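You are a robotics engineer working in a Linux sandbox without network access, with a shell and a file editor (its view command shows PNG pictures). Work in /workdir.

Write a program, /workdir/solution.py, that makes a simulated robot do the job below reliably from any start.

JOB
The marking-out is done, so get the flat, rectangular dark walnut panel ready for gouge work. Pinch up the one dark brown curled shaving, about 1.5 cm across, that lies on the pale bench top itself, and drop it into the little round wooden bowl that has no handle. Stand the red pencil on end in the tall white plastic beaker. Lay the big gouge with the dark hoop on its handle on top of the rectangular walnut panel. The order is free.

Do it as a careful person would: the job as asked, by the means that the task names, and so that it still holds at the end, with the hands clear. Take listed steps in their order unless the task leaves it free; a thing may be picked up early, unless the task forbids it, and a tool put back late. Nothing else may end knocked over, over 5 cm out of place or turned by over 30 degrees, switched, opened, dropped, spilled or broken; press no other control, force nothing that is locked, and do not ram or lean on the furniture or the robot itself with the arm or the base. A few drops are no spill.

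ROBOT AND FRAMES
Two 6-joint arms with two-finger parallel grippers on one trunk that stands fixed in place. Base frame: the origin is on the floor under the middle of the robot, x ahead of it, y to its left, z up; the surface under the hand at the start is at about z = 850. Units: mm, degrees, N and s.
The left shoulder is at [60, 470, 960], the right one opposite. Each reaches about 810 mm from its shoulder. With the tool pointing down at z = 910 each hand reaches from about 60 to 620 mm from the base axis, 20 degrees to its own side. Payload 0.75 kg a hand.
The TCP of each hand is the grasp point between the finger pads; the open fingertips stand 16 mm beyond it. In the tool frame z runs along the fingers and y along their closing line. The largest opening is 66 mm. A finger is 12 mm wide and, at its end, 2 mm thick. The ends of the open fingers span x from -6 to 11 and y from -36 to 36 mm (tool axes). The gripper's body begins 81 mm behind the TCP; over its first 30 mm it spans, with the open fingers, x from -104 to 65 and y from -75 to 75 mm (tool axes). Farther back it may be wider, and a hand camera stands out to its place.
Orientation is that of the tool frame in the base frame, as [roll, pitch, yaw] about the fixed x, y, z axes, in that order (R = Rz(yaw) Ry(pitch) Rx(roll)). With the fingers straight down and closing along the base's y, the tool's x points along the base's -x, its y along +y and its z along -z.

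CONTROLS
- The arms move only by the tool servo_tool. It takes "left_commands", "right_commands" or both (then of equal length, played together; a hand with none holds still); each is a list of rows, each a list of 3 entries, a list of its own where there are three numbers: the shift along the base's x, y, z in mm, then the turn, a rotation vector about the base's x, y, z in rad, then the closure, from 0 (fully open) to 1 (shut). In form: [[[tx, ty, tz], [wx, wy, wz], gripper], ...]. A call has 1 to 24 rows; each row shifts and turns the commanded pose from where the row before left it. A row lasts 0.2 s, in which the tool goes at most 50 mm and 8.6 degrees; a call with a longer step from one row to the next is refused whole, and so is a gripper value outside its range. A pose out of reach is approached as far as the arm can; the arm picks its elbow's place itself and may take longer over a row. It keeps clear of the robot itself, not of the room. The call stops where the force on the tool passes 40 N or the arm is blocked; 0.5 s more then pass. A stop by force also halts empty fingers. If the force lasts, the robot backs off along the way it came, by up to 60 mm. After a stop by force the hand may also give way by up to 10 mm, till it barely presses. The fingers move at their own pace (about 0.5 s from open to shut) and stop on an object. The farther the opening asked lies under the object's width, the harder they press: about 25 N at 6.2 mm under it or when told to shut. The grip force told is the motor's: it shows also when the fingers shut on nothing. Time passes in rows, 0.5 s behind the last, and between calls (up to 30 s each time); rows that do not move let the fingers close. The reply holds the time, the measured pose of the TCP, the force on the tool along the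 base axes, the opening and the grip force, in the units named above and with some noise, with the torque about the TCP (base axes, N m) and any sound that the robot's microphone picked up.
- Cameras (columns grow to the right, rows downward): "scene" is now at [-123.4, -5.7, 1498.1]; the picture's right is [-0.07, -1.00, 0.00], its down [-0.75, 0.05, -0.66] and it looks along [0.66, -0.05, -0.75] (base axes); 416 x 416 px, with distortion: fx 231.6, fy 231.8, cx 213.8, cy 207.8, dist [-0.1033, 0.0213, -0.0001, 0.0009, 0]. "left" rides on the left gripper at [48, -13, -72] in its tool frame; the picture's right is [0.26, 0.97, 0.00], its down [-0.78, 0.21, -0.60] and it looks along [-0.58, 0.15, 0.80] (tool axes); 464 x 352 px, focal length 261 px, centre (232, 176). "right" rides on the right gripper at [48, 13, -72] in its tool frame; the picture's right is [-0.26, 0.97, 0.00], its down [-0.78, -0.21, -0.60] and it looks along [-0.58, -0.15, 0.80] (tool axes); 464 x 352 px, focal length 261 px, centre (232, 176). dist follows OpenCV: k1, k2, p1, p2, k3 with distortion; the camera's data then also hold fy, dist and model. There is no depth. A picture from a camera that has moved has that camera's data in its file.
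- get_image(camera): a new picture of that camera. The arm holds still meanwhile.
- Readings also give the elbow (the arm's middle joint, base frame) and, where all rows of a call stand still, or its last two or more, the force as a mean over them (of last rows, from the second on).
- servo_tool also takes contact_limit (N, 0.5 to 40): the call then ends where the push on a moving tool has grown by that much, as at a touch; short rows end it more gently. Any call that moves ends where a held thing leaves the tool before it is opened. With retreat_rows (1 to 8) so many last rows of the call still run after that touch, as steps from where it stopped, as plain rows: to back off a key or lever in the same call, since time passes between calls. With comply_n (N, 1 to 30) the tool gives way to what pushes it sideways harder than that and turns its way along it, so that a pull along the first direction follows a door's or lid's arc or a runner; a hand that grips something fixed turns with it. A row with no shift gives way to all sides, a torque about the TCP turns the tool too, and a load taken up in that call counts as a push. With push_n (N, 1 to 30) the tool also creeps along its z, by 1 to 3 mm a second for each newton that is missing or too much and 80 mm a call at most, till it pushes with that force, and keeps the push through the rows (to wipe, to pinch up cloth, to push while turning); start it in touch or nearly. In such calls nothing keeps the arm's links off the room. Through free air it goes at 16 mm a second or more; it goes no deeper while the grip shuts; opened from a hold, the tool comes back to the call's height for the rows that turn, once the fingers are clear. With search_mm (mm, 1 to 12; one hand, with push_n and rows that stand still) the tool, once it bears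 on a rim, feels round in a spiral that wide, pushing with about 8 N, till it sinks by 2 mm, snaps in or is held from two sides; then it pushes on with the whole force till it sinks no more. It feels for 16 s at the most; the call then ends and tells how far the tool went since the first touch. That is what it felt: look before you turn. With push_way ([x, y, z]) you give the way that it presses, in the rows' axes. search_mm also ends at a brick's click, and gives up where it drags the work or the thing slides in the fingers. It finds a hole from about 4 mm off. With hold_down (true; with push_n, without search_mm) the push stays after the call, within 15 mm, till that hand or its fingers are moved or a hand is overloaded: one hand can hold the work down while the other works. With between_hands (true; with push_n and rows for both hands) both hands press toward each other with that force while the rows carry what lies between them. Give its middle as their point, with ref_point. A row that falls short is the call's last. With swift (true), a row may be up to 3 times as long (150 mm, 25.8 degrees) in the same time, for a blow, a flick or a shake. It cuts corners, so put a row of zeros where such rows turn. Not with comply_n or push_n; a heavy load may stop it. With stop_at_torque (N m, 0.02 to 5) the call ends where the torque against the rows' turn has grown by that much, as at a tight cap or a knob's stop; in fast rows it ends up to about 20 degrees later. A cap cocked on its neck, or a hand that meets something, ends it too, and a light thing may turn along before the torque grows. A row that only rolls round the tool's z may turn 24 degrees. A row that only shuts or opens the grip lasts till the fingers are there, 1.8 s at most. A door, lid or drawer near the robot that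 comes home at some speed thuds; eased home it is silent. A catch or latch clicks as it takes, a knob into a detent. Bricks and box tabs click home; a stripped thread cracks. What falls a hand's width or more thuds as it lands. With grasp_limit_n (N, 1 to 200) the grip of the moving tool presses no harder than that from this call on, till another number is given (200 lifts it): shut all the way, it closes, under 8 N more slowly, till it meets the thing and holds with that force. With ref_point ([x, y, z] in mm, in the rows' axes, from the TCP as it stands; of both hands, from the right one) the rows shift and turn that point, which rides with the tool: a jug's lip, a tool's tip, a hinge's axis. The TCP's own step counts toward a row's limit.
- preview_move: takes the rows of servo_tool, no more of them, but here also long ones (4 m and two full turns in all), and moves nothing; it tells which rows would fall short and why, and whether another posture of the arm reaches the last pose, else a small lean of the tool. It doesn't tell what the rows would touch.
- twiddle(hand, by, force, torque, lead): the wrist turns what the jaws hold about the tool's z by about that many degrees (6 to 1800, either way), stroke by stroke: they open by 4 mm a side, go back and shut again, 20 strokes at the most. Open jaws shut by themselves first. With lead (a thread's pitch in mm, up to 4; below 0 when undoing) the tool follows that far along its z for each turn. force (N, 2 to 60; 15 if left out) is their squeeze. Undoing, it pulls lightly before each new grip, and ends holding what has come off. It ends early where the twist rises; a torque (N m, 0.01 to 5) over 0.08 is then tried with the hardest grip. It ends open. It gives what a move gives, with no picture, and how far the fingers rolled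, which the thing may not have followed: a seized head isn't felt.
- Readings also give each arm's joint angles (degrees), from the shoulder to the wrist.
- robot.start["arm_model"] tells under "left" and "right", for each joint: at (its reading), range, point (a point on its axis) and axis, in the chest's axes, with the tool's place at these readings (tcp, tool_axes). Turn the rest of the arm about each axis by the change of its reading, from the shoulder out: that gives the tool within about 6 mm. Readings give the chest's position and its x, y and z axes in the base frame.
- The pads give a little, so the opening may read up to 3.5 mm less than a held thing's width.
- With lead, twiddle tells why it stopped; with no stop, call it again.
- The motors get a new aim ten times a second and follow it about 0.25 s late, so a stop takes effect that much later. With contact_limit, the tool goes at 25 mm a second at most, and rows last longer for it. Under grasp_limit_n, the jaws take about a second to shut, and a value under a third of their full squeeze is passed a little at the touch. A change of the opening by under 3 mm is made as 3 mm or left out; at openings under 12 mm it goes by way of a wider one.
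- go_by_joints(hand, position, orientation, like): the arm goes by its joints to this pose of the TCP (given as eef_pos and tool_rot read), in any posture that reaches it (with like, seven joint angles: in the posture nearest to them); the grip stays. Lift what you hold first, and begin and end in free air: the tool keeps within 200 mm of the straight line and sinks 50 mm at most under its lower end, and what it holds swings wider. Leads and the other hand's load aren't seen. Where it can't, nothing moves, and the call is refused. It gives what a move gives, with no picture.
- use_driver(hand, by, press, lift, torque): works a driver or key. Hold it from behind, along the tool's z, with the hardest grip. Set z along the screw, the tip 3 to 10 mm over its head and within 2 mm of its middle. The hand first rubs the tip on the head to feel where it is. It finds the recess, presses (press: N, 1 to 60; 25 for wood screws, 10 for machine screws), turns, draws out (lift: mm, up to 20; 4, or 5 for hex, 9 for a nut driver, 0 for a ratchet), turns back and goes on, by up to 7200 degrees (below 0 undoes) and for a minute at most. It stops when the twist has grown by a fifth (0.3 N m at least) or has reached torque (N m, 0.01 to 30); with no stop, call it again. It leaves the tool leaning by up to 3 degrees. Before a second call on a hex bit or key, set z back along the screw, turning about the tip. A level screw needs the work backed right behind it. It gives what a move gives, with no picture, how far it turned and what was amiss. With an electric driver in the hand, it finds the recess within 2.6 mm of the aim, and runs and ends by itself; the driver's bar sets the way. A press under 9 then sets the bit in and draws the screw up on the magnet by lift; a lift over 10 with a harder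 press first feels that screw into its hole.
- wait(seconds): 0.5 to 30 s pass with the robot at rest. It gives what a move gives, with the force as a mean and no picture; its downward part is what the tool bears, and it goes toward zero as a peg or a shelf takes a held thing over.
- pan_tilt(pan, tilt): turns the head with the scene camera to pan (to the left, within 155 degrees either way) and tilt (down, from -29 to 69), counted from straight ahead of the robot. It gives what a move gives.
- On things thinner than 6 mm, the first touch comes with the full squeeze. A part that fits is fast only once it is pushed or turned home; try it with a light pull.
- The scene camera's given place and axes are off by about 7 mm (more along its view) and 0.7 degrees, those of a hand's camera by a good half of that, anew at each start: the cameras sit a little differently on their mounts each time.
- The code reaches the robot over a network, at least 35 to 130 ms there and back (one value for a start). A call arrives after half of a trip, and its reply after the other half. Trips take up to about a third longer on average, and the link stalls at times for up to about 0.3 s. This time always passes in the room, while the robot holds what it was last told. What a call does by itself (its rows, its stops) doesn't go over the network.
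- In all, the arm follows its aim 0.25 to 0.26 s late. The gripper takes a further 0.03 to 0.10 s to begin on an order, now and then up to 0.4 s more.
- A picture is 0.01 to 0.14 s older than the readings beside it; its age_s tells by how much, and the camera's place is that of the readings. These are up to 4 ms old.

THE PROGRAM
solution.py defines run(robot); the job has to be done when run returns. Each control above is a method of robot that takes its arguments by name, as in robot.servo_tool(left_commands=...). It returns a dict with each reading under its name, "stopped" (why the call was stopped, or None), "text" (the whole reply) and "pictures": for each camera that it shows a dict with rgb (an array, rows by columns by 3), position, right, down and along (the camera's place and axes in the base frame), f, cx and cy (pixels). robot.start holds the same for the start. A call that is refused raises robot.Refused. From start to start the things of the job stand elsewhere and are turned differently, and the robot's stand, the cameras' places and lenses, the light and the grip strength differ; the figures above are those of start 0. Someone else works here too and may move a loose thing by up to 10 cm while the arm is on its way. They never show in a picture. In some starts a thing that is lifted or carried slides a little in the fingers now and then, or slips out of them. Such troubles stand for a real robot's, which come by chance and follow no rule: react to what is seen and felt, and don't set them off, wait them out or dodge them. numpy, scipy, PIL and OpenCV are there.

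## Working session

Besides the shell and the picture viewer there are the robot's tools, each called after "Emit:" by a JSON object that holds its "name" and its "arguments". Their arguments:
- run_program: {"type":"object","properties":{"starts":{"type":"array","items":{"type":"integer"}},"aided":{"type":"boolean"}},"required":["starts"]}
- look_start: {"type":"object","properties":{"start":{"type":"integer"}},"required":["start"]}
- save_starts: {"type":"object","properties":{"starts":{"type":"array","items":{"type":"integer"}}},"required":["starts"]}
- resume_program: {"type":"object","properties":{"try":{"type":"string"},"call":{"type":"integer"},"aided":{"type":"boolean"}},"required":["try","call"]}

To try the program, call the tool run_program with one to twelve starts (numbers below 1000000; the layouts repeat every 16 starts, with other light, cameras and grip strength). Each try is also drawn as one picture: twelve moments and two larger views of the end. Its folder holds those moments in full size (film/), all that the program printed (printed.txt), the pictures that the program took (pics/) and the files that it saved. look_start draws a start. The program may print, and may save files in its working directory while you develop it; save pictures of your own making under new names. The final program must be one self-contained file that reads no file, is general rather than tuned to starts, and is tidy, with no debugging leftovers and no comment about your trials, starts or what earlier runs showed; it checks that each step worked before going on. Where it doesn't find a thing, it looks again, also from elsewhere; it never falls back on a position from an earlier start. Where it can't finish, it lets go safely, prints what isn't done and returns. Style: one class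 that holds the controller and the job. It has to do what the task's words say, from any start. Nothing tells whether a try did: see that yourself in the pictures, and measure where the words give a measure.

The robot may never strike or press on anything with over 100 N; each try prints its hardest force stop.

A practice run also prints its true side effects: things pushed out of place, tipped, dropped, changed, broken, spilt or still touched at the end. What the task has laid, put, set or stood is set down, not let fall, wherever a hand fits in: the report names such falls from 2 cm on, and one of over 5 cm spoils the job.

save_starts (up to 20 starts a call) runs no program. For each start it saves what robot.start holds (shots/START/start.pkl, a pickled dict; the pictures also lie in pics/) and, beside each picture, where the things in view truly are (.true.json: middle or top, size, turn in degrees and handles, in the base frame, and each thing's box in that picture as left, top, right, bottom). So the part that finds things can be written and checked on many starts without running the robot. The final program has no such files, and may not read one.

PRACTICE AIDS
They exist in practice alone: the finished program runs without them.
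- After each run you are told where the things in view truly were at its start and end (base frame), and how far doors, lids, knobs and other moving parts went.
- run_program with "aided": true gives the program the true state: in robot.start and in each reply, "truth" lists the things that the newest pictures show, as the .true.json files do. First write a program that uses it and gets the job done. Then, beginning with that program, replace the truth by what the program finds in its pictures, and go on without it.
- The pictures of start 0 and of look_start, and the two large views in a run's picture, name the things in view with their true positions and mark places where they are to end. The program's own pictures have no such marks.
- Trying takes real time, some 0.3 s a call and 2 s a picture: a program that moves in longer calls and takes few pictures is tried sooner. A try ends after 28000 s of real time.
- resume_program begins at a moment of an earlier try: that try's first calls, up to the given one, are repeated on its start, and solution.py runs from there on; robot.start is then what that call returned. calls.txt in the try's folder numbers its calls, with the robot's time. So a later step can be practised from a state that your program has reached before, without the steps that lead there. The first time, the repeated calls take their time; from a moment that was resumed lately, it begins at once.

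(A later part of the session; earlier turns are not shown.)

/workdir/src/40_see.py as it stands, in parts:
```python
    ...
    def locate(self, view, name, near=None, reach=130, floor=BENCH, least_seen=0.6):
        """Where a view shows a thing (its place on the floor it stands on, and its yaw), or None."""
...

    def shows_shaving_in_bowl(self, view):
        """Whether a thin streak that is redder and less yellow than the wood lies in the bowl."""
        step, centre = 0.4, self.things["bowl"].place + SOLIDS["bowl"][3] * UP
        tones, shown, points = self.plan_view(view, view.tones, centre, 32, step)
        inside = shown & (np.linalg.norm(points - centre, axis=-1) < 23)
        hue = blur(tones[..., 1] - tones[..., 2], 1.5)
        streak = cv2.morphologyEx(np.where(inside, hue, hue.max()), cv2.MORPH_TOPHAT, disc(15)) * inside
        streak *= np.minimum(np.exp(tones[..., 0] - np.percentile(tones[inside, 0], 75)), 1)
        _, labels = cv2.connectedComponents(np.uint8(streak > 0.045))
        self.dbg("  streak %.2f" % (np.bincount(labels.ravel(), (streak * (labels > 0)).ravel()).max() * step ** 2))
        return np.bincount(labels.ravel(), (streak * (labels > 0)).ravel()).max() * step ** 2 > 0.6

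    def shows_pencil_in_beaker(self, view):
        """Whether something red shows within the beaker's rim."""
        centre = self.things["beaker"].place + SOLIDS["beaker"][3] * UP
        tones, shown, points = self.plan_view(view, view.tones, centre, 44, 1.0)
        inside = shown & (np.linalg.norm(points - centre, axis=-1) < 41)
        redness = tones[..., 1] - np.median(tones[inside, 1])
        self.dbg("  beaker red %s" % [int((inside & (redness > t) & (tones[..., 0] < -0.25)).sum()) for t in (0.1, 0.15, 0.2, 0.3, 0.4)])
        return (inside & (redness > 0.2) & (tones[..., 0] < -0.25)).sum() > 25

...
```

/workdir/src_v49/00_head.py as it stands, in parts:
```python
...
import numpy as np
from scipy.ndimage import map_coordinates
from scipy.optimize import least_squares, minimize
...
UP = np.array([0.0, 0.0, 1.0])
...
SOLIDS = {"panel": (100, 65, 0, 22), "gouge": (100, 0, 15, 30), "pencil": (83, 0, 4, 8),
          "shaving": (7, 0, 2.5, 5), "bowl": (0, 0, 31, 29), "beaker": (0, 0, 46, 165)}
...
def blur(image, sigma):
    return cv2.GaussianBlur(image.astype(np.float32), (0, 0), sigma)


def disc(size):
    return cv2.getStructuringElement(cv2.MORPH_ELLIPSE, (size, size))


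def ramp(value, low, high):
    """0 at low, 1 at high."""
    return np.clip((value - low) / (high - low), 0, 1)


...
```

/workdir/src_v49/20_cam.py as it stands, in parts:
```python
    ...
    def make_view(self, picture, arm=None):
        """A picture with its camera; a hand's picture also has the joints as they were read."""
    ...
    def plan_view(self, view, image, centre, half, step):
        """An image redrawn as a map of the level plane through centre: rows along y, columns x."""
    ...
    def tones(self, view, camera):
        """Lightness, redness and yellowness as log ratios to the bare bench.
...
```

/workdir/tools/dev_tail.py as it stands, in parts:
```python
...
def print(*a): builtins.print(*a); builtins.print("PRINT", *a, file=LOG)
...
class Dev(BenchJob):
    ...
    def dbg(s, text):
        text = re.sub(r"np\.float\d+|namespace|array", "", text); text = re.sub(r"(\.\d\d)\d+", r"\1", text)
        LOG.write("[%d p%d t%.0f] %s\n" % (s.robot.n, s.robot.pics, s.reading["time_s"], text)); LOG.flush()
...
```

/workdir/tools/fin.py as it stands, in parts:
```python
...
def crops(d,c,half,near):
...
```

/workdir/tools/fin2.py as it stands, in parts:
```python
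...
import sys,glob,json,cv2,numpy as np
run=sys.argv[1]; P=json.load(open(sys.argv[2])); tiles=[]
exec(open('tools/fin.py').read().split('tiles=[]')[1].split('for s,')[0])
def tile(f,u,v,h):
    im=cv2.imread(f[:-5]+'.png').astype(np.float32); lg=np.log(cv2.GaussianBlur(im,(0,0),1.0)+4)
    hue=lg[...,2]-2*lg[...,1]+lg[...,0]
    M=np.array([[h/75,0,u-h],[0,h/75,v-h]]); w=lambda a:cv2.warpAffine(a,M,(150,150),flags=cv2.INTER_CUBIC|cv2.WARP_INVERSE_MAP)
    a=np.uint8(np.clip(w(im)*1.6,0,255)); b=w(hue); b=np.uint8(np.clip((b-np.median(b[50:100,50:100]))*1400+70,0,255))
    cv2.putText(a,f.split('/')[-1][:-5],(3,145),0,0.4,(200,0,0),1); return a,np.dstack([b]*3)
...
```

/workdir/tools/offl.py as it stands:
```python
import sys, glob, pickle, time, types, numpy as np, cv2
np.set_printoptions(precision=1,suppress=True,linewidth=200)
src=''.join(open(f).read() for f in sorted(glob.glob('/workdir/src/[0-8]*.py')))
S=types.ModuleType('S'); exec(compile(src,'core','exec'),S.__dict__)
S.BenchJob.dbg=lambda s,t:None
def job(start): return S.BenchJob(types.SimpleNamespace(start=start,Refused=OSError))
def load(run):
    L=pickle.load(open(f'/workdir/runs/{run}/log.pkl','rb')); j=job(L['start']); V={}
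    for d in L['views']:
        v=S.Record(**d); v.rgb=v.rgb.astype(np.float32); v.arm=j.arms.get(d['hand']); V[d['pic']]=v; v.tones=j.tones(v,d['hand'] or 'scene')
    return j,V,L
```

View /workdir/viz/m.png

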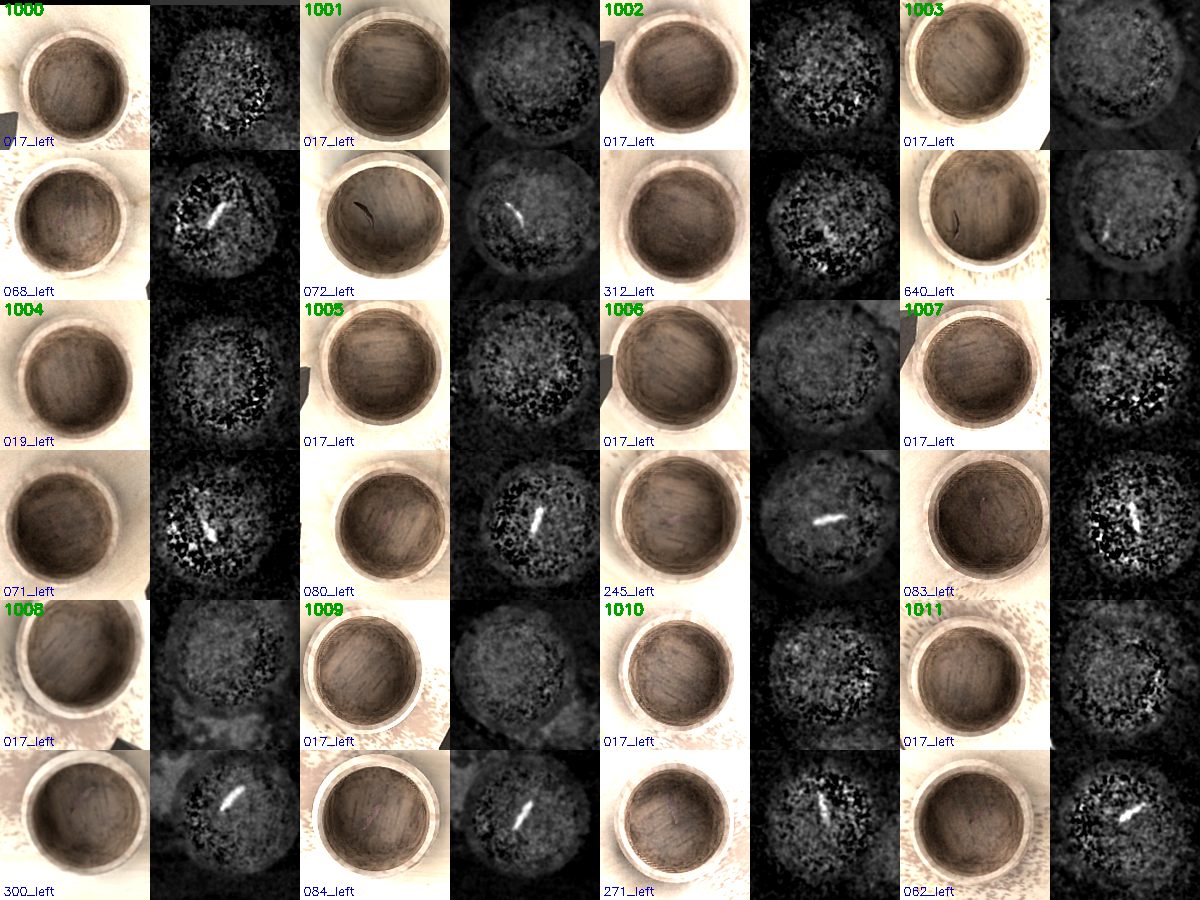

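```bash
cd /workdir && cat > tools/fin3.py <<'E'
import sys,glob,json,cv2,numpy as np
exec(open('tools/fin.py').read().split('tiles=[]')[1].split('for s,')[0])
exec('def tile'+open('tools/fin2.py').read().split('def tile')[1].split('for s,')[0].replace('(0,0),1.0','(0,0),1.5').replace('1400','1800'))
rows=[]
for d,x,y in zip(sys.argv[1::3],sys.argv[2::3],sys.argv[3::3]):
    cs=crops('runs/'+d,np.array([float(x),float(y),872.]),38,230); print([c[0].split('/')[-1] for c in cs])
    ts=[np.vstack(tile(*c)) for c in cs[-8:]]
    while len(ts)<8: ts.append(ts[0]*0)
    rows.append(np.hstack(ts))
cv2.imwrite('viz/m.png',np.vstack(rows))
E
python tools/fin3.py 050_start1002 467 310 050_start1003 563 345; cat tools/t_inbowl.py tools/t_streak2.py
```

```text
['017_left.json', '021_left.json', '068_left.json', '071_left.json', '075_left.json', '106_left.json', '196_left.json', '203_left.json', '312_left.json']
['017_left.json', '053_left.json', '070_left.json', '077_left.json', '081_left.json', '084_left.json', '088_left.json', '190_left.json', '245_left.json', '253_left.json', '256_left.json', '261_left.json', '486_left.json', '489_left.json', '492_left.json', '633_left.json', '636_left.json', '640_left.json']
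import sys; sys.path.insert(0,'tools')
from offl import *
ims=[]
for a in sys.argv[1:]:
    r,k=a.split(':'); j,V,L=load(r); v=V[int(k)]
    f=j.locate(v,'bowl',v.things['bowl']['place'],40); c=f.place+[0,0,29]; j.things['bowl']=f
    im,_,_=j.plan_view(v,v.rgb,c,32,0.4)
    sc=j.shows_shaving_in_bowl(v)
    im=np.clip(im*1.8,0,255).astype(np.uint8)[...,::-1].copy(); cv2.putText(im,a[:3]+a[9:]+' %.1f'%sc,(2,12),0,0.4,(0,160,0),1); cv2.circle(im,(80,80),62,(0,255,255),1)
    g=lambda x,lo,hi: cv2.cvtColor((S.ramp(x,lo,hi)*255).astype(np.uint8),cv2.COLOR_GRAY2BGR)
    ims.append(np.vstack([im,g(j.plan_view(v,j.tones(v),c,32,0.4)[0][...,1],-0.05,0.25)]))
cv2.imwrite('viz/m.png',np.hstack(ims))
import sys,os; sys.path.insert(0,'tools')
from offl import *
import pickle
if not os.path.exists('/tmp/bowls.pkl') or len(sys.argv)>1:
    D=[]
    for run in sorted(os.listdir('runs')):
        if not os.path.exists(f'runs/{run}/log.pkl') or run<'009' or run[:3]=='012': continue
        j,V,L=load(run); had=False; lab=0
        for k,v in V.items():
            load_=any(a['load'] and a['load']['name']=='shaving' for a in v.arms.values())
            if had and not load_: lab=1
            had=had or load_
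            if run=='009_start4': lab=int(k>=12)
            if run=='015_start6': lab=int(k>=111)
            if v.hand and not load_ and 'bowl' in v.things and np.linalg.norm(v.position-v.things['bowl']['place'])<215:
                f=j.locate(v,'bowl',v.things['bowl']['place'],30)
                if f and f.seen>0.95:
                    c=f.place+[0,0,29]; t,sh,p=j.plan_view(v,j.tones(v),c,32,0.4); D.append((run,k,lab,t,np.linalg.norm(p-c,axis=-1)))
    pickle.dump(D,open('/tmp/bowls.pkl','wb'))
D=pickle.load(open('/tmp/bowls.pkl','rb'))
def score(t,r,wl,wy,sg,th,R=23,K=15):
    inside=r<R; b=np.exp(t[...,0]-np.percentile(t[...,0][inside],75))
    x=S.blur(t[...,1]-wy*t[...,2]-wl*t[...,0],sg); x=np.where(inside,x,x.max())
    d=cv2.morphologyEx(x,cv2.MORPH_TOPHAT,cv2.getStructuringElement(cv2.MORPH_ELLIPSE,(K,K)))*inside*np.minimum(b,1)
    _,lab=cv2.connectedComponents(np.uint8(d>th)); return np.bincount(lab.ravel(),(d*(lab>0)).ravel()).max()*0.16
for P in [(0.15,0.5,1,.06),(0,0.5,1.5,.035),(0,1,1.5,.04),(0,1,1.5,.05),(0,1.5,1.5,.05),(0.05,1,1.5,.045)]:
    print(P,'empty',(100*np.array(sorted(score(t,r,*P) for _,_,l,t,r in D if not l))[-6:]).astype(int),'full',(100*np.percentile([score(t,r,*P) for _,_,l,t,r in D if l],[0,10,20,30,40,50,75])).astype(int))
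```

View /workdir/viz/m.png

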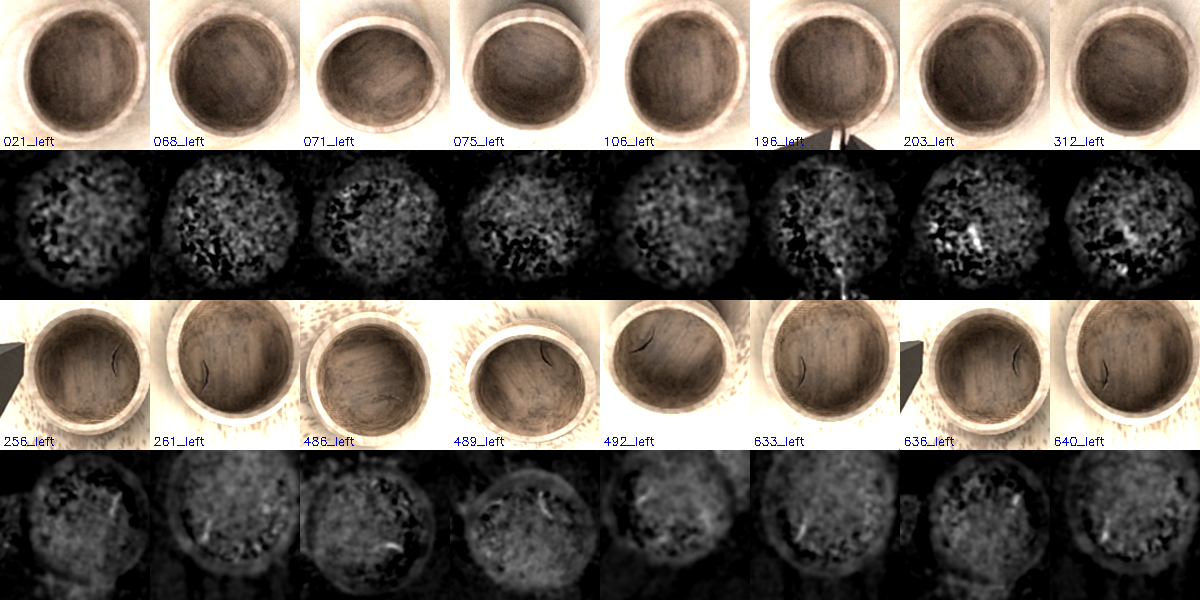

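```bash
cd /workdir && cat > tools/t_streak3.py <<'E'
import sys,os,json; sys.path.insert(0,'tools')
from offl import *
from multiprocessing import Pool
def dev(run):
    D=[]
    try: j,V,L=load(run)
    except Exception as e: return D
    had=False; lab=0
    for k,v in V.items():
        load_=any(a['load'] and a['load']['name']=='shaving' for a in v.arms.values())
        if had and not load_: lab=1
        had=had or load_
        if v.hand and not load_ and 'bowl' in v.things and np.linalg.norm(v.position-v.things['bowl']['place'])<260:
            f=j.locate(v,'bowl',v.things['bowl']['place'],30)
            if f and f.seen>0.6:
                c=f.place+[0,0,29]; t,sh,p=j.plan_view(v,v.tones,c,32,0.4); D.append((run,k,lab,t,np.linalg.norm(p-c,axis=-1),sh,f.seen))
    return D
def final(a):
    run,bowl,first=a; D=[]
    j=job(pickle.load(open('shots/0/start.pkl','rb')))
    for f in sorted(glob.glob(f'runs/{run}/pics/*_left.json'),key=lambda f:int(f.split('/')[-1].split('_')[0])):
        k=int(f.split('/')[-1].split('_')[0]); P=json.load(open(f)); P['rgb']=cv2.imread(f[:-5]+'.png')[...,::-1]
        if k>30 and np.linalg.norm(np.array(P['position'])-(bowl+[850]))>215: continue
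        v=j.make_view(P); v.arm=j.arms['left']; v.tones=j.tones(v,'left')
        if np.linalg.norm(v.position-(bowl+[850]))>215: continue
        fd=j.locate(v,'bowl',np.array(bowl+[850.]),40)
        if fd and fd.seen>0.95:
            c=fd.place+[0,0,29]; t,sh,p=j.plan_view(v,v.tones,c,32,0.4); D.append((run,k,2 if k>=first else 0,t,np.linalg.norm(p-c,axis=-1),sh,1))
    return D
if __name__=='__main__':
    runs=[r for r in sorted(os.listdir('runs')) if os.path.exists(f'runs/{r}/log.pkl') and r[:3] in('023','024','026','039','044','047','049')]
    with Pool(4) as p: D=sum(p.map(dev,runs),[])+sum(p.map(final,[('050_start1003',[563,345],60),('050_start1001',[512,346],65)]),[])
    pickle.dump(D,open('/tmp/bowls3.pkl','wb')); print(len(D),[sum(d[2]==l for d in D) for l in range(3)])
E
nproc; time OMP_NUM_THREADS=1 python tools/t_streak3.py
```

```text
2
557 [406, 129, 22]
real	2m17.375s
user	4m1.933s
sys	0m7.527s
```

```bash
cd /workdir && cat > tools/t_streak4.py <<'E'
import sys,os,json; sys.path.insert(0,'tools')
from offl import *
D=[d for d in pickle.load(open('/tmp/bowls3.pkl','rb')) if d[6]>0.9]
def old(t,r,sh):
    inside=sh&(r<23); hue=S.blur(t[...,1]-t[...,2],1.5)
    s=cv2.morphologyEx(np.where(inside,hue,hue.max()),cv2.MORPH_TOPHAT,S.disc(15))*inside
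    s*=np.minimum(np.exp(t[...,0]-np.percentile(t[inside,0],75)),1)
    _,lab=cv2.connectedComponents(np.uint8(s>0.045)); return np.bincount(lab.ravel(),(s*(lab>0)).ravel()).max()*0.16
def dark(t,r,sh,sg,K,th,R=23,w=1):
    inside=sh&(r<R); x=S.blur(-t[...,0],sg)
    s=cv2.morphologyEx(np.where(inside,x,x.max()),cv2.MORPH_TOPHAT,S.disc(K))*inside
    if w: s*=np.minimum(np.exp(t[...,0]-np.percentile(t[inside,0],75)),1)**w
    _,lab=cv2.connectedComponents(np.uint8(s>th)); return np.bincount(lab.ravel(),(s*(lab>0)).ravel()).max()*0.16
def show(f,name):
    sc=np.array([f(*d[3:6]) for d in D]); l=np.array([d[2] for d in D])
    print(name,'empty',(100*np.sort(sc[l==0])[-6:]).astype(int),'edge',(100*sc[l==2]).astype(int),'full',(100*np.percentile(sc[l==1],[10,25,50,75,90])).astype(int)); return sc
if __name__=='__main__':
    print([(d[0][-4:],d[1]) for d in D if d[2]==2])
    show(old,'old')
    for P in [(1,9,.1,23,0),(1,9,.15,23,0),(1,15,.15,23,0),(1,15,.2,23,0),(1.5,15,.15,23,0),(1,9,.08,23,1),(1,15,.1,23,1),(1,9,.15,20,0)]: show(lambda *a:dark(*a,*P),P)
E
python tools/t_streak4.py
```

```text
[('1003', 70), ('1003', 77), ('1003', 81), ('1003', 84), ('1003', 190), ('1003', 192), ('1003', 245), ('1003', 247), ('1003', 251), ('1003', 253), ('1003', 256), ('1003', 261), ('1003', 486), ('1003', 489), ('1003', 557), ('1003', 631), ('1003', 633), ('1003', 636), ('1003', 640), ('1001', 65), ('1001', 68), ('1001', 72)]
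old empty [59 62 68 68 79 98] edge [20  2  2  0  3  0 16  0  0 21  0  0 24  0  0  0  0  6 16  6 37 40] full [ 22  61 203 345 396]
(1, 9, 0.1, 23, 0) empty [444 463 464 543 568 632] edge [ 266  357  930  207  681   54 1101   51  152  520  495  477  326  498   71   92  504  546  600  385  347 1626] full [134 163 235 388 620]
(1, 9, 0.15, 23, 0) empty [254 254 273 273 275 302] edge [ 199  309  864  151  589    4 1041   10   66  411  375  420  226  432   23   22  403  432  549  314  269 1559] full [ 70  89 147 249 556]
(1, 15, 0.15, 23, 0) empty [3103 3230 3352 3407 3557 4083] edge [2087  982 1186 1779 1854  114 1679  553  238  919  913  950 2403 1049   80  112  775 1163  976  805  447 2016] full [ 426  631  983 1561 2364]
(1, 15, 0.2, 23, 0) empty [2064 2121 2133 2297 2655 3538] edge [1249  859 1067  746  943   16 1570  146  116  787  634  765 1987  920   27   35  660  925  867  403  345 1948] full [ 206  359  646 1021 1450]
(1.5, 15, 0.15, 23, 0) empty [2641 2838 3087 3109 3184 3516] edge [1903  798 1042 1063 1609   59 1496  444  149 1203  618  793 2131  866   55   47  658  870  849  454  330 1893] full [ 287  488  791 1368 1945]
(1, 9, 0.08, 23, 1) empty [158 159 160 162 171 188] edge [ 97  89 438  78 302  57 389  52  12 253 212 233 101 149  72  12 242 228 300 160  91 692] full [ 50  78 116 190 341]
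(1, 15, 0.1, 23, 1) empty [484 498 529 569 585 683] edge [160 405 682 230 603 141 725 204  42 527 479 567 148 399 119  53 462 639 564 329 132 928] full [144 183 272 432 594]
(1, 9, 0.15, 20, 0) empty [190 194 205 212 228 231] edge [  82  232  864  124  545    4  149   10   66  345  375  247  104  322   23   22  383  432  297  308   39 1512] full [ 25  45  91 213 499]
```

```bash
cd /workdir && cat > tools/t_streak5.py <<'E'
import sys; sys.path.insert(0,'tools')
from t_streak4 import *
from scipy.ndimage import median_filter
def med(t,r,sh,sg,K,th,R,w):
    inside=sh&(r<R); L=S.blur(t[...,0],sg)
    g=cv2.medianBlur(np.uint8(S.ramp(L,-2.55,0)*255),K)/100-2.55
    s=(g-L)*inside
    if w: s*=np.minimum(np.exp(g-np.percentile(t[inside,0],75)),1)**w
    _,lab=cv2.connectedComponents(np.uint8(s>th)); return np.bincount(lab.ravel(),(s*(lab>0)).ravel()).max()*0.16
for P in [(1,15,.15,23,0),(1,15,.1,23,1),(1,15,.15,23,1),(1,11,.12,23,0),(1,15,.2,23,0),(1,21,.15,23,1),(1,15,.12,22,1),(1,15,.1,23,2)]: show(lambda *a:med(*a,*P),P)
E
python tools/t_streak5.py
```

```text
(1, 15, 0.15, 23, 0) empty [274 297 301 303 303 332] edge [ 112  395  770  101  559   34 1177  504  395  396  380  466  199  531   32  445  391  489  536  268   79 1449] full [ 68 101 151 249 474]
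(1, 15, 0.1, 23, 1) empty [116 124 131 132 154 178] edge [  70  207  590   61  388   53  758  337  258  299  294  354   73  290   65  290  300  352  404  176   67 1162] full [ 34  49  87 145 350]
(1, 15, 0.15, 23, 1) empty [ 61  66  80  82  96 118] edge [  20  111  510   23  295    0  676  316  241   93   95  261   22  171   15  266   83  212  194  131   17 1118] full [  4  12  34  84 266]
(1, 11, 0.12, 23, 0) empty [133 134 135 135 148 148] edge [ 43 276 551  49 389   8 807 406 158 262 287 311 113 380   7 168 248 307 201 221  34 979] full [ 36  48  75 135 316]
(1, 15, 0.2, 23, 0) empty [179 179 181 182 192 228] edge [  37  327  704   39  468    3 1082  479  373  268  306  377  134  469    0  424  173  385  219  225   13 1402] full [ 27  40  82 137 387]
(1, 21, 0.15, 23, 1) empty [281 288 291 332 356 422] edge [  38  294  709   50  434   34 1076  467  591  324  316  440  131  413   47  617  328  408  475  182   72 1462] full [ 34  68 133 252 402]
(1, 15, 0.12, 22, 1) empty [ 74  76  78  82  85 120] edge [  49  149  566   51  355   34  665   28   40  252  260  291   47  243   49   41  257  307  357  162   40 1146] full [ 17  27  45 109 317]
(1, 15, 0.1, 23, 2) empty [ 96  98 102 113 132 168] edge [ 70  59 412  61 220  48 462 217 164 119 116 209  58  94  60 179 107 189 168  85  54 903] full [ 30  39  68 130 271]
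```

```bash
cd /workdir && sed -i 's/^for P in .*/for P in [(1,11,.15,23,0),(1,9,.1,23,0),(1,9,.12,23,0),(1,11,.1,23,1),(1,11,.08,23,1),(1,13,.1,23,1),(0.7,11,.12,23,1),(1,11,.1,24,1)]: show(lambda *a:med(*a,*P),P)/' tools/t_streak5.py && python tools/t_streak5.py
```

```text
(1, 11, 0.15, 23, 0) empty [ 95 100 104 105 108 110] edge [ 21 235 513  32 322   2 769 398 143 111 160 250  90 345   0 161 106 275 177 207   7 947] full [ 15  27  52 103 279]
(1, 9, 0.1, 23, 0) empty [86 88 90 90 94 94] edge [ 25 222 394  35 285   6 546 307  91 195 231 232  70 302   1  99 185 240 159 185   9 638] full [ 20  31  50  92 221]
(1, 9, 0.12, 23, 0) empty [67 71 72 75 76 79] edge [ 18 194 371  26 252   1 536 300  86 175 132 201  59 277   0  97  82 220 146 169   2 620] full [ 12  23  36  73 190]
(1, 11, 0.1, 23, 1) empty [54 54 56 56 58 67] edge [ 20  87 348  22 182   0 424 238  59  78  82 178  22 124  11  71  70 156 140 125  15 648] full [ 10  20  35  77 222]
(1, 11, 0.08, 23, 1) empty [69 71 73 77 79 84] edge [ 32 102 375  38 242  15 459 242  71 195 198 209  33 182  24  78 191 208 159 139  35 667] full [ 22  32  54  93 243]
(1, 13, 0.1, 23, 1) empty [ 88  89  93  96 103 112] edge [ 38 124 480  45 305  24 594 298 150 227 229 259  42 216  35 174 230 260 192 157  45 898] full [ 22  33  60 102 293]
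(0.7, 11, 0.12, 23, 1) empty [58 58 60 60 67 73] edge [ 19 105 407  19 209   0 476 280  65  92 182 175  21 176   1  64 139 183 161 142   8 746] full [  8  20  37  87 253]
(1, 11, 0.1, 24, 1) empty [ 62  63  66  69  81 113] edge [ 20  87 346  41 182  10 444 386 305  82  84 179  22 125  11 335  71 161 142 126  15 644] full [ 14  24  37  78 223]
```

```bash
cd /workdir && cat > tools/t_streak6.py <<'E'
import sys; sys.path.insert(0,'tools')
from t_streak4 import *
from scipy.ndimage import median_filter
def med(t,r,sh):
    L=S.blur(t[...,0],1); s=(median_filter(L,9)-L)*(sh&(r<23))
    _,lab=cv2.connectedComponents(np.uint8(s>0.1)); return np.bincount(lab.ravel(),(s*(lab>0)).ravel()).max()*0.16
a=show(old,'old'); b=show(med,'med'); l=np.array([d[2] for d in D])
print('empty, high:',[(d[0],d[1],round(x,2)) for d,x in zip(D,a) if d[2]==0 and x>0.45])
for th in (.6,.8,1.0,1.2): print(th,'after handling',((a>th)|(b>1.4))[l==1].mean().round(2),'edge',((a>th)|(b>1.4))[l==2].mean().round(2),'empty',((a>th)|(b>1.4))[l==0].sum(),(l==0).sum())
R={}
for d,x,y in zip(D,a,b):
    if d[2]==1: R.setdefault(d[0],[]).append('%d:%.1f/%.1f'%(d[1],x,y))
for r,v in R.items():
    if not any(float(s.split(':')[1].split('/')[0])>1.0 or float(s.split('/')[1])>1.4 for s in v): print(r,v)
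E
python tools/t_streak6.py
```

```text
old empty [59 62 68 68 79 98] edge [20  2  2  0  3  0 16  0  0 21  0  0 24  0  0  0  0  6 16  6 37 40] full [ 22  61 203 345 396]
med empty [ 94  96  96  98  98 104] edge [ 29 231 407  37 299   6 563 313  95 206 241 248  83 314   3 102 210 251 166 197  12 649] full [ 23  36  57 102 234]
empty, high: [('023_start204', 7, np.float64(0.49)), ('023_start204', 8, np.float64(0.68)), ('023_start204', 9, np.float64(0.98)), ('024_start216', 8, np.float64(0.8)), ('044_start237', 6, np.float64(0.63)), ('044_start237', 7, np.float64(0.59)), ('044_start239', 18, np.float64(0.57)), ('044_start242', 6, np.float64(0.68)), ('049_start261', 7, np.float64(0.54))]
0.6 after handling 0.84 edge 0.64 empty 5 343
0.8 after handling 0.8 edge 0.64 empty 1 343
1.0 after handling 0.75 edge 0.64 empty 0 343
1.2 after handling 0.72 edge 0.64 empty 0 343
024_start221 ['15:0.7/1.1']
026_start13 ['15:0.8/0.9']
039_start227 ['17:1.0/0.4']
039_start233 ['15:0.1/1.4', '16:0.8/0.4']
044_start240 ['14:0.8/0.3']
047_start253 ['18:0.3/0.4', '19:0.9/0.4']
049_start274 ['27:0.7/0.5']
```

```bash
cd /workdir && cp -r src src_v50 && python - <<'E'
import re
p='src/40_see.py'; s=open(p).read()
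a=s.index('    def shows_shaving_in_bowl'); b=s.index('    def shows_pencil_in_beaker')
print(s[a:b])
new='''    def shows_shaving_in_bowl(self, view):
        """Whether a thin streak lies in the bowl: redder and less yellow than the wood or, on edge, darker."""
        step, centre = 0.4, self.things["bowl"].place + SOLIDS["bowl"][3] * UP
        tones, shown, points = self.plan_view(view, view.tones, centre, 32, step)
        inside = shown & (np.linalg.norm(points - centre, axis=-1) < 23)
        hue, light = blur(tones[..., 1] - tones[..., 2], 1.5), blur(tones[..., 0], 1)
        redder = cv2.morphologyEx(np.where(inside, hue, hue.max()), cv2.MORPH_TOPHAT, disc(15))
        redder *= np.minimum(np.exp(tones[..., 0] - np.percentile(tones[inside, 0], 75)), 1)
        darker = median_filter(light, 9) - light

        def strongest(contrast, least):
            _, labels = cv2.connectedComponents(np.uint8(inside & (contrast > least)))
            return np.bincount(labels.ravel(), (contrast * (labels > 0)).ravel()).max() * step ** 2

        self.dbg("streak %.2f %.2f" % (strongest(redder, 0.045), strongest(darker, 0.1)))
        return strongest(redder, 0.045) > 1.0 or strongest(darker, 0.1) > 1.4

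'''
open(p,'w').write(s[:a]+new+s[b:])
p='src/00_head.py'; s=open(p).read()
open(p,'w').write(s.replace('from scipy.ndimage import map_coordinates','from scipy.ndimage import map_coordinates, median_filter'))
E
tools/build.sh final; diff solution.py solution_final_v50.py.txt; awk 'length>115' solution.py
cat > /tmp/t.py <<'E'
import sys,json; sys.path.insert(0,'tools')
from offl import *
for run,bowl,ks in (('050_start1003',[563,345],(17,70,77,81,486,489,492)),('050_start1001',[512,346],(17,65,68,72)),('050_start1002',[467,310],(17,68,71,75,203,312)),('050_start1005',[501,411],(17,80))):
    j=job(pickle.load(open('shots/0/start.pkl','rb'))); out=[]
    for k in sorted(set(ks)|{7,9,12,14}):
        f=f'runs/{run}/pics/%03d_left.json'%k
        try: P=json.load(open(f))
        except OSError: continue
        P['rgb']=cv2.imread(f[:-5]+'.png')[...,::-1]; v=j.make_view(P); v.arm=j.arms['left']; v.tones=j.tones(v,'left')
        if k in ks:
            j.things['bowl']=j.locate(v,'bowl',np.array(bowl+[850.]),40)
            out.append((k,bool(j.things['bowl'] and j.shows_shaving_in_bowl(v))))
    print(run,out)
E
python /tmp/t.py
```

```text
    def shows_shaving_in_bowl(self, view):
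        """Whether a thin streak that is redder and less yellow than the wood lies in the bowl."""
        step, centre = 0.4, self.things["bowl"].place + SOLIDS["bowl"][3] * UP
        tones, shown, points = self.plan_view(view, view.tones, centre, 32, step)
        inside = shown & (np.linalg.norm(points - centre, axis=-1) < 23)
        hue = blur(tones[..., 1] - tones[..., 2], 1.5)
        streak = cv2.morphologyEx(np.where(inside, hue, hue.max()), cv2.MORPH_TOPHAT, disc(15)) * inside
        streak *= np.minimum(np.exp(tones[..., 0] - np.percentile(tones[inside, 0], 75)), 1)
        _, labels = cv2.connectedComponents(np.uint8(streak > 0.045))
        self.dbg("  streak %.2f" % (np.bincount(labels.ravel(), (streak * (labels > 0)).ravel()).max() * step ** 2))
        return np.bincount(labels.ravel(), (streak * (labels > 0)).ravel()).max() * step ** 2 > 0.6


1495 solution.py
11c11
< from scipy.ndimage import map_coordinates, median_filter
---
> from scipy.ndimage import map_coordinates
562c562
<         """Whether a thin streak lies in the bowl: redder and less yellow than the wood or, on edge, darker."""
---
>         """Whether a thin streak that is redder and less yellow than the wood lies in the bowl."""
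566,575c566,570
<         hue, light = blur(tones[..., 1] - tones[..., 2], 1.5), blur(tones[..., 0], 1)
<         redder = cv2.morphologyEx(np.where(inside, hue, hue.max()), cv2.MORPH_TOPHAT, disc(15))
<         redder *= np.minimum(np.exp(tones[..., 0] - np.percentile(tones[inside, 0], 75)), 1)
<         darker = median_filter(light, 9) - light
< 
<         def strongest(contrast, least):
<             _, labels = cv2.connectedComponents(np.uint8(inside & (contrast > least)))
<             return np.bincount(labels.ravel(), (contrast * (labels > 0)).ravel()).max() * step ** 2
< 
<         return strongest(redder, 0.045) > 1.0 or strongest(darker, 0.1) > 1.4
---
>         hue = blur(tones[..., 1] - tones[..., 2], 1.5)
>         streak = cv2.morphologyEx(np.where(inside, hue, hue.max()), cv2.MORPH_TOPHAT, disc(15)) * inside
>         streak *= np.minimum(np.exp(tones[..., 0] - np.percentile(tones[inside, 0], 75)), 1)
>         _, labels = cv2.connectedComponents(np.uint8(streak > 0.045))
>         return np.bincount(labels.ravel(), (streak * (labels > 0)).ravel()).max() * step ** 2 > 0.6
050_start1003 [(17, False), (70, False), (77, True), (81, True), (486, False), (489, True), (492, True)]
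050_start1001 [(17, False), (65, True), (68, False), (72, True)]
050_start1002 [(17, False), (68, False), (71, False), (75, False), (203, True), (312, False)]
050_start1005 [(17, False), (80, True)]
```

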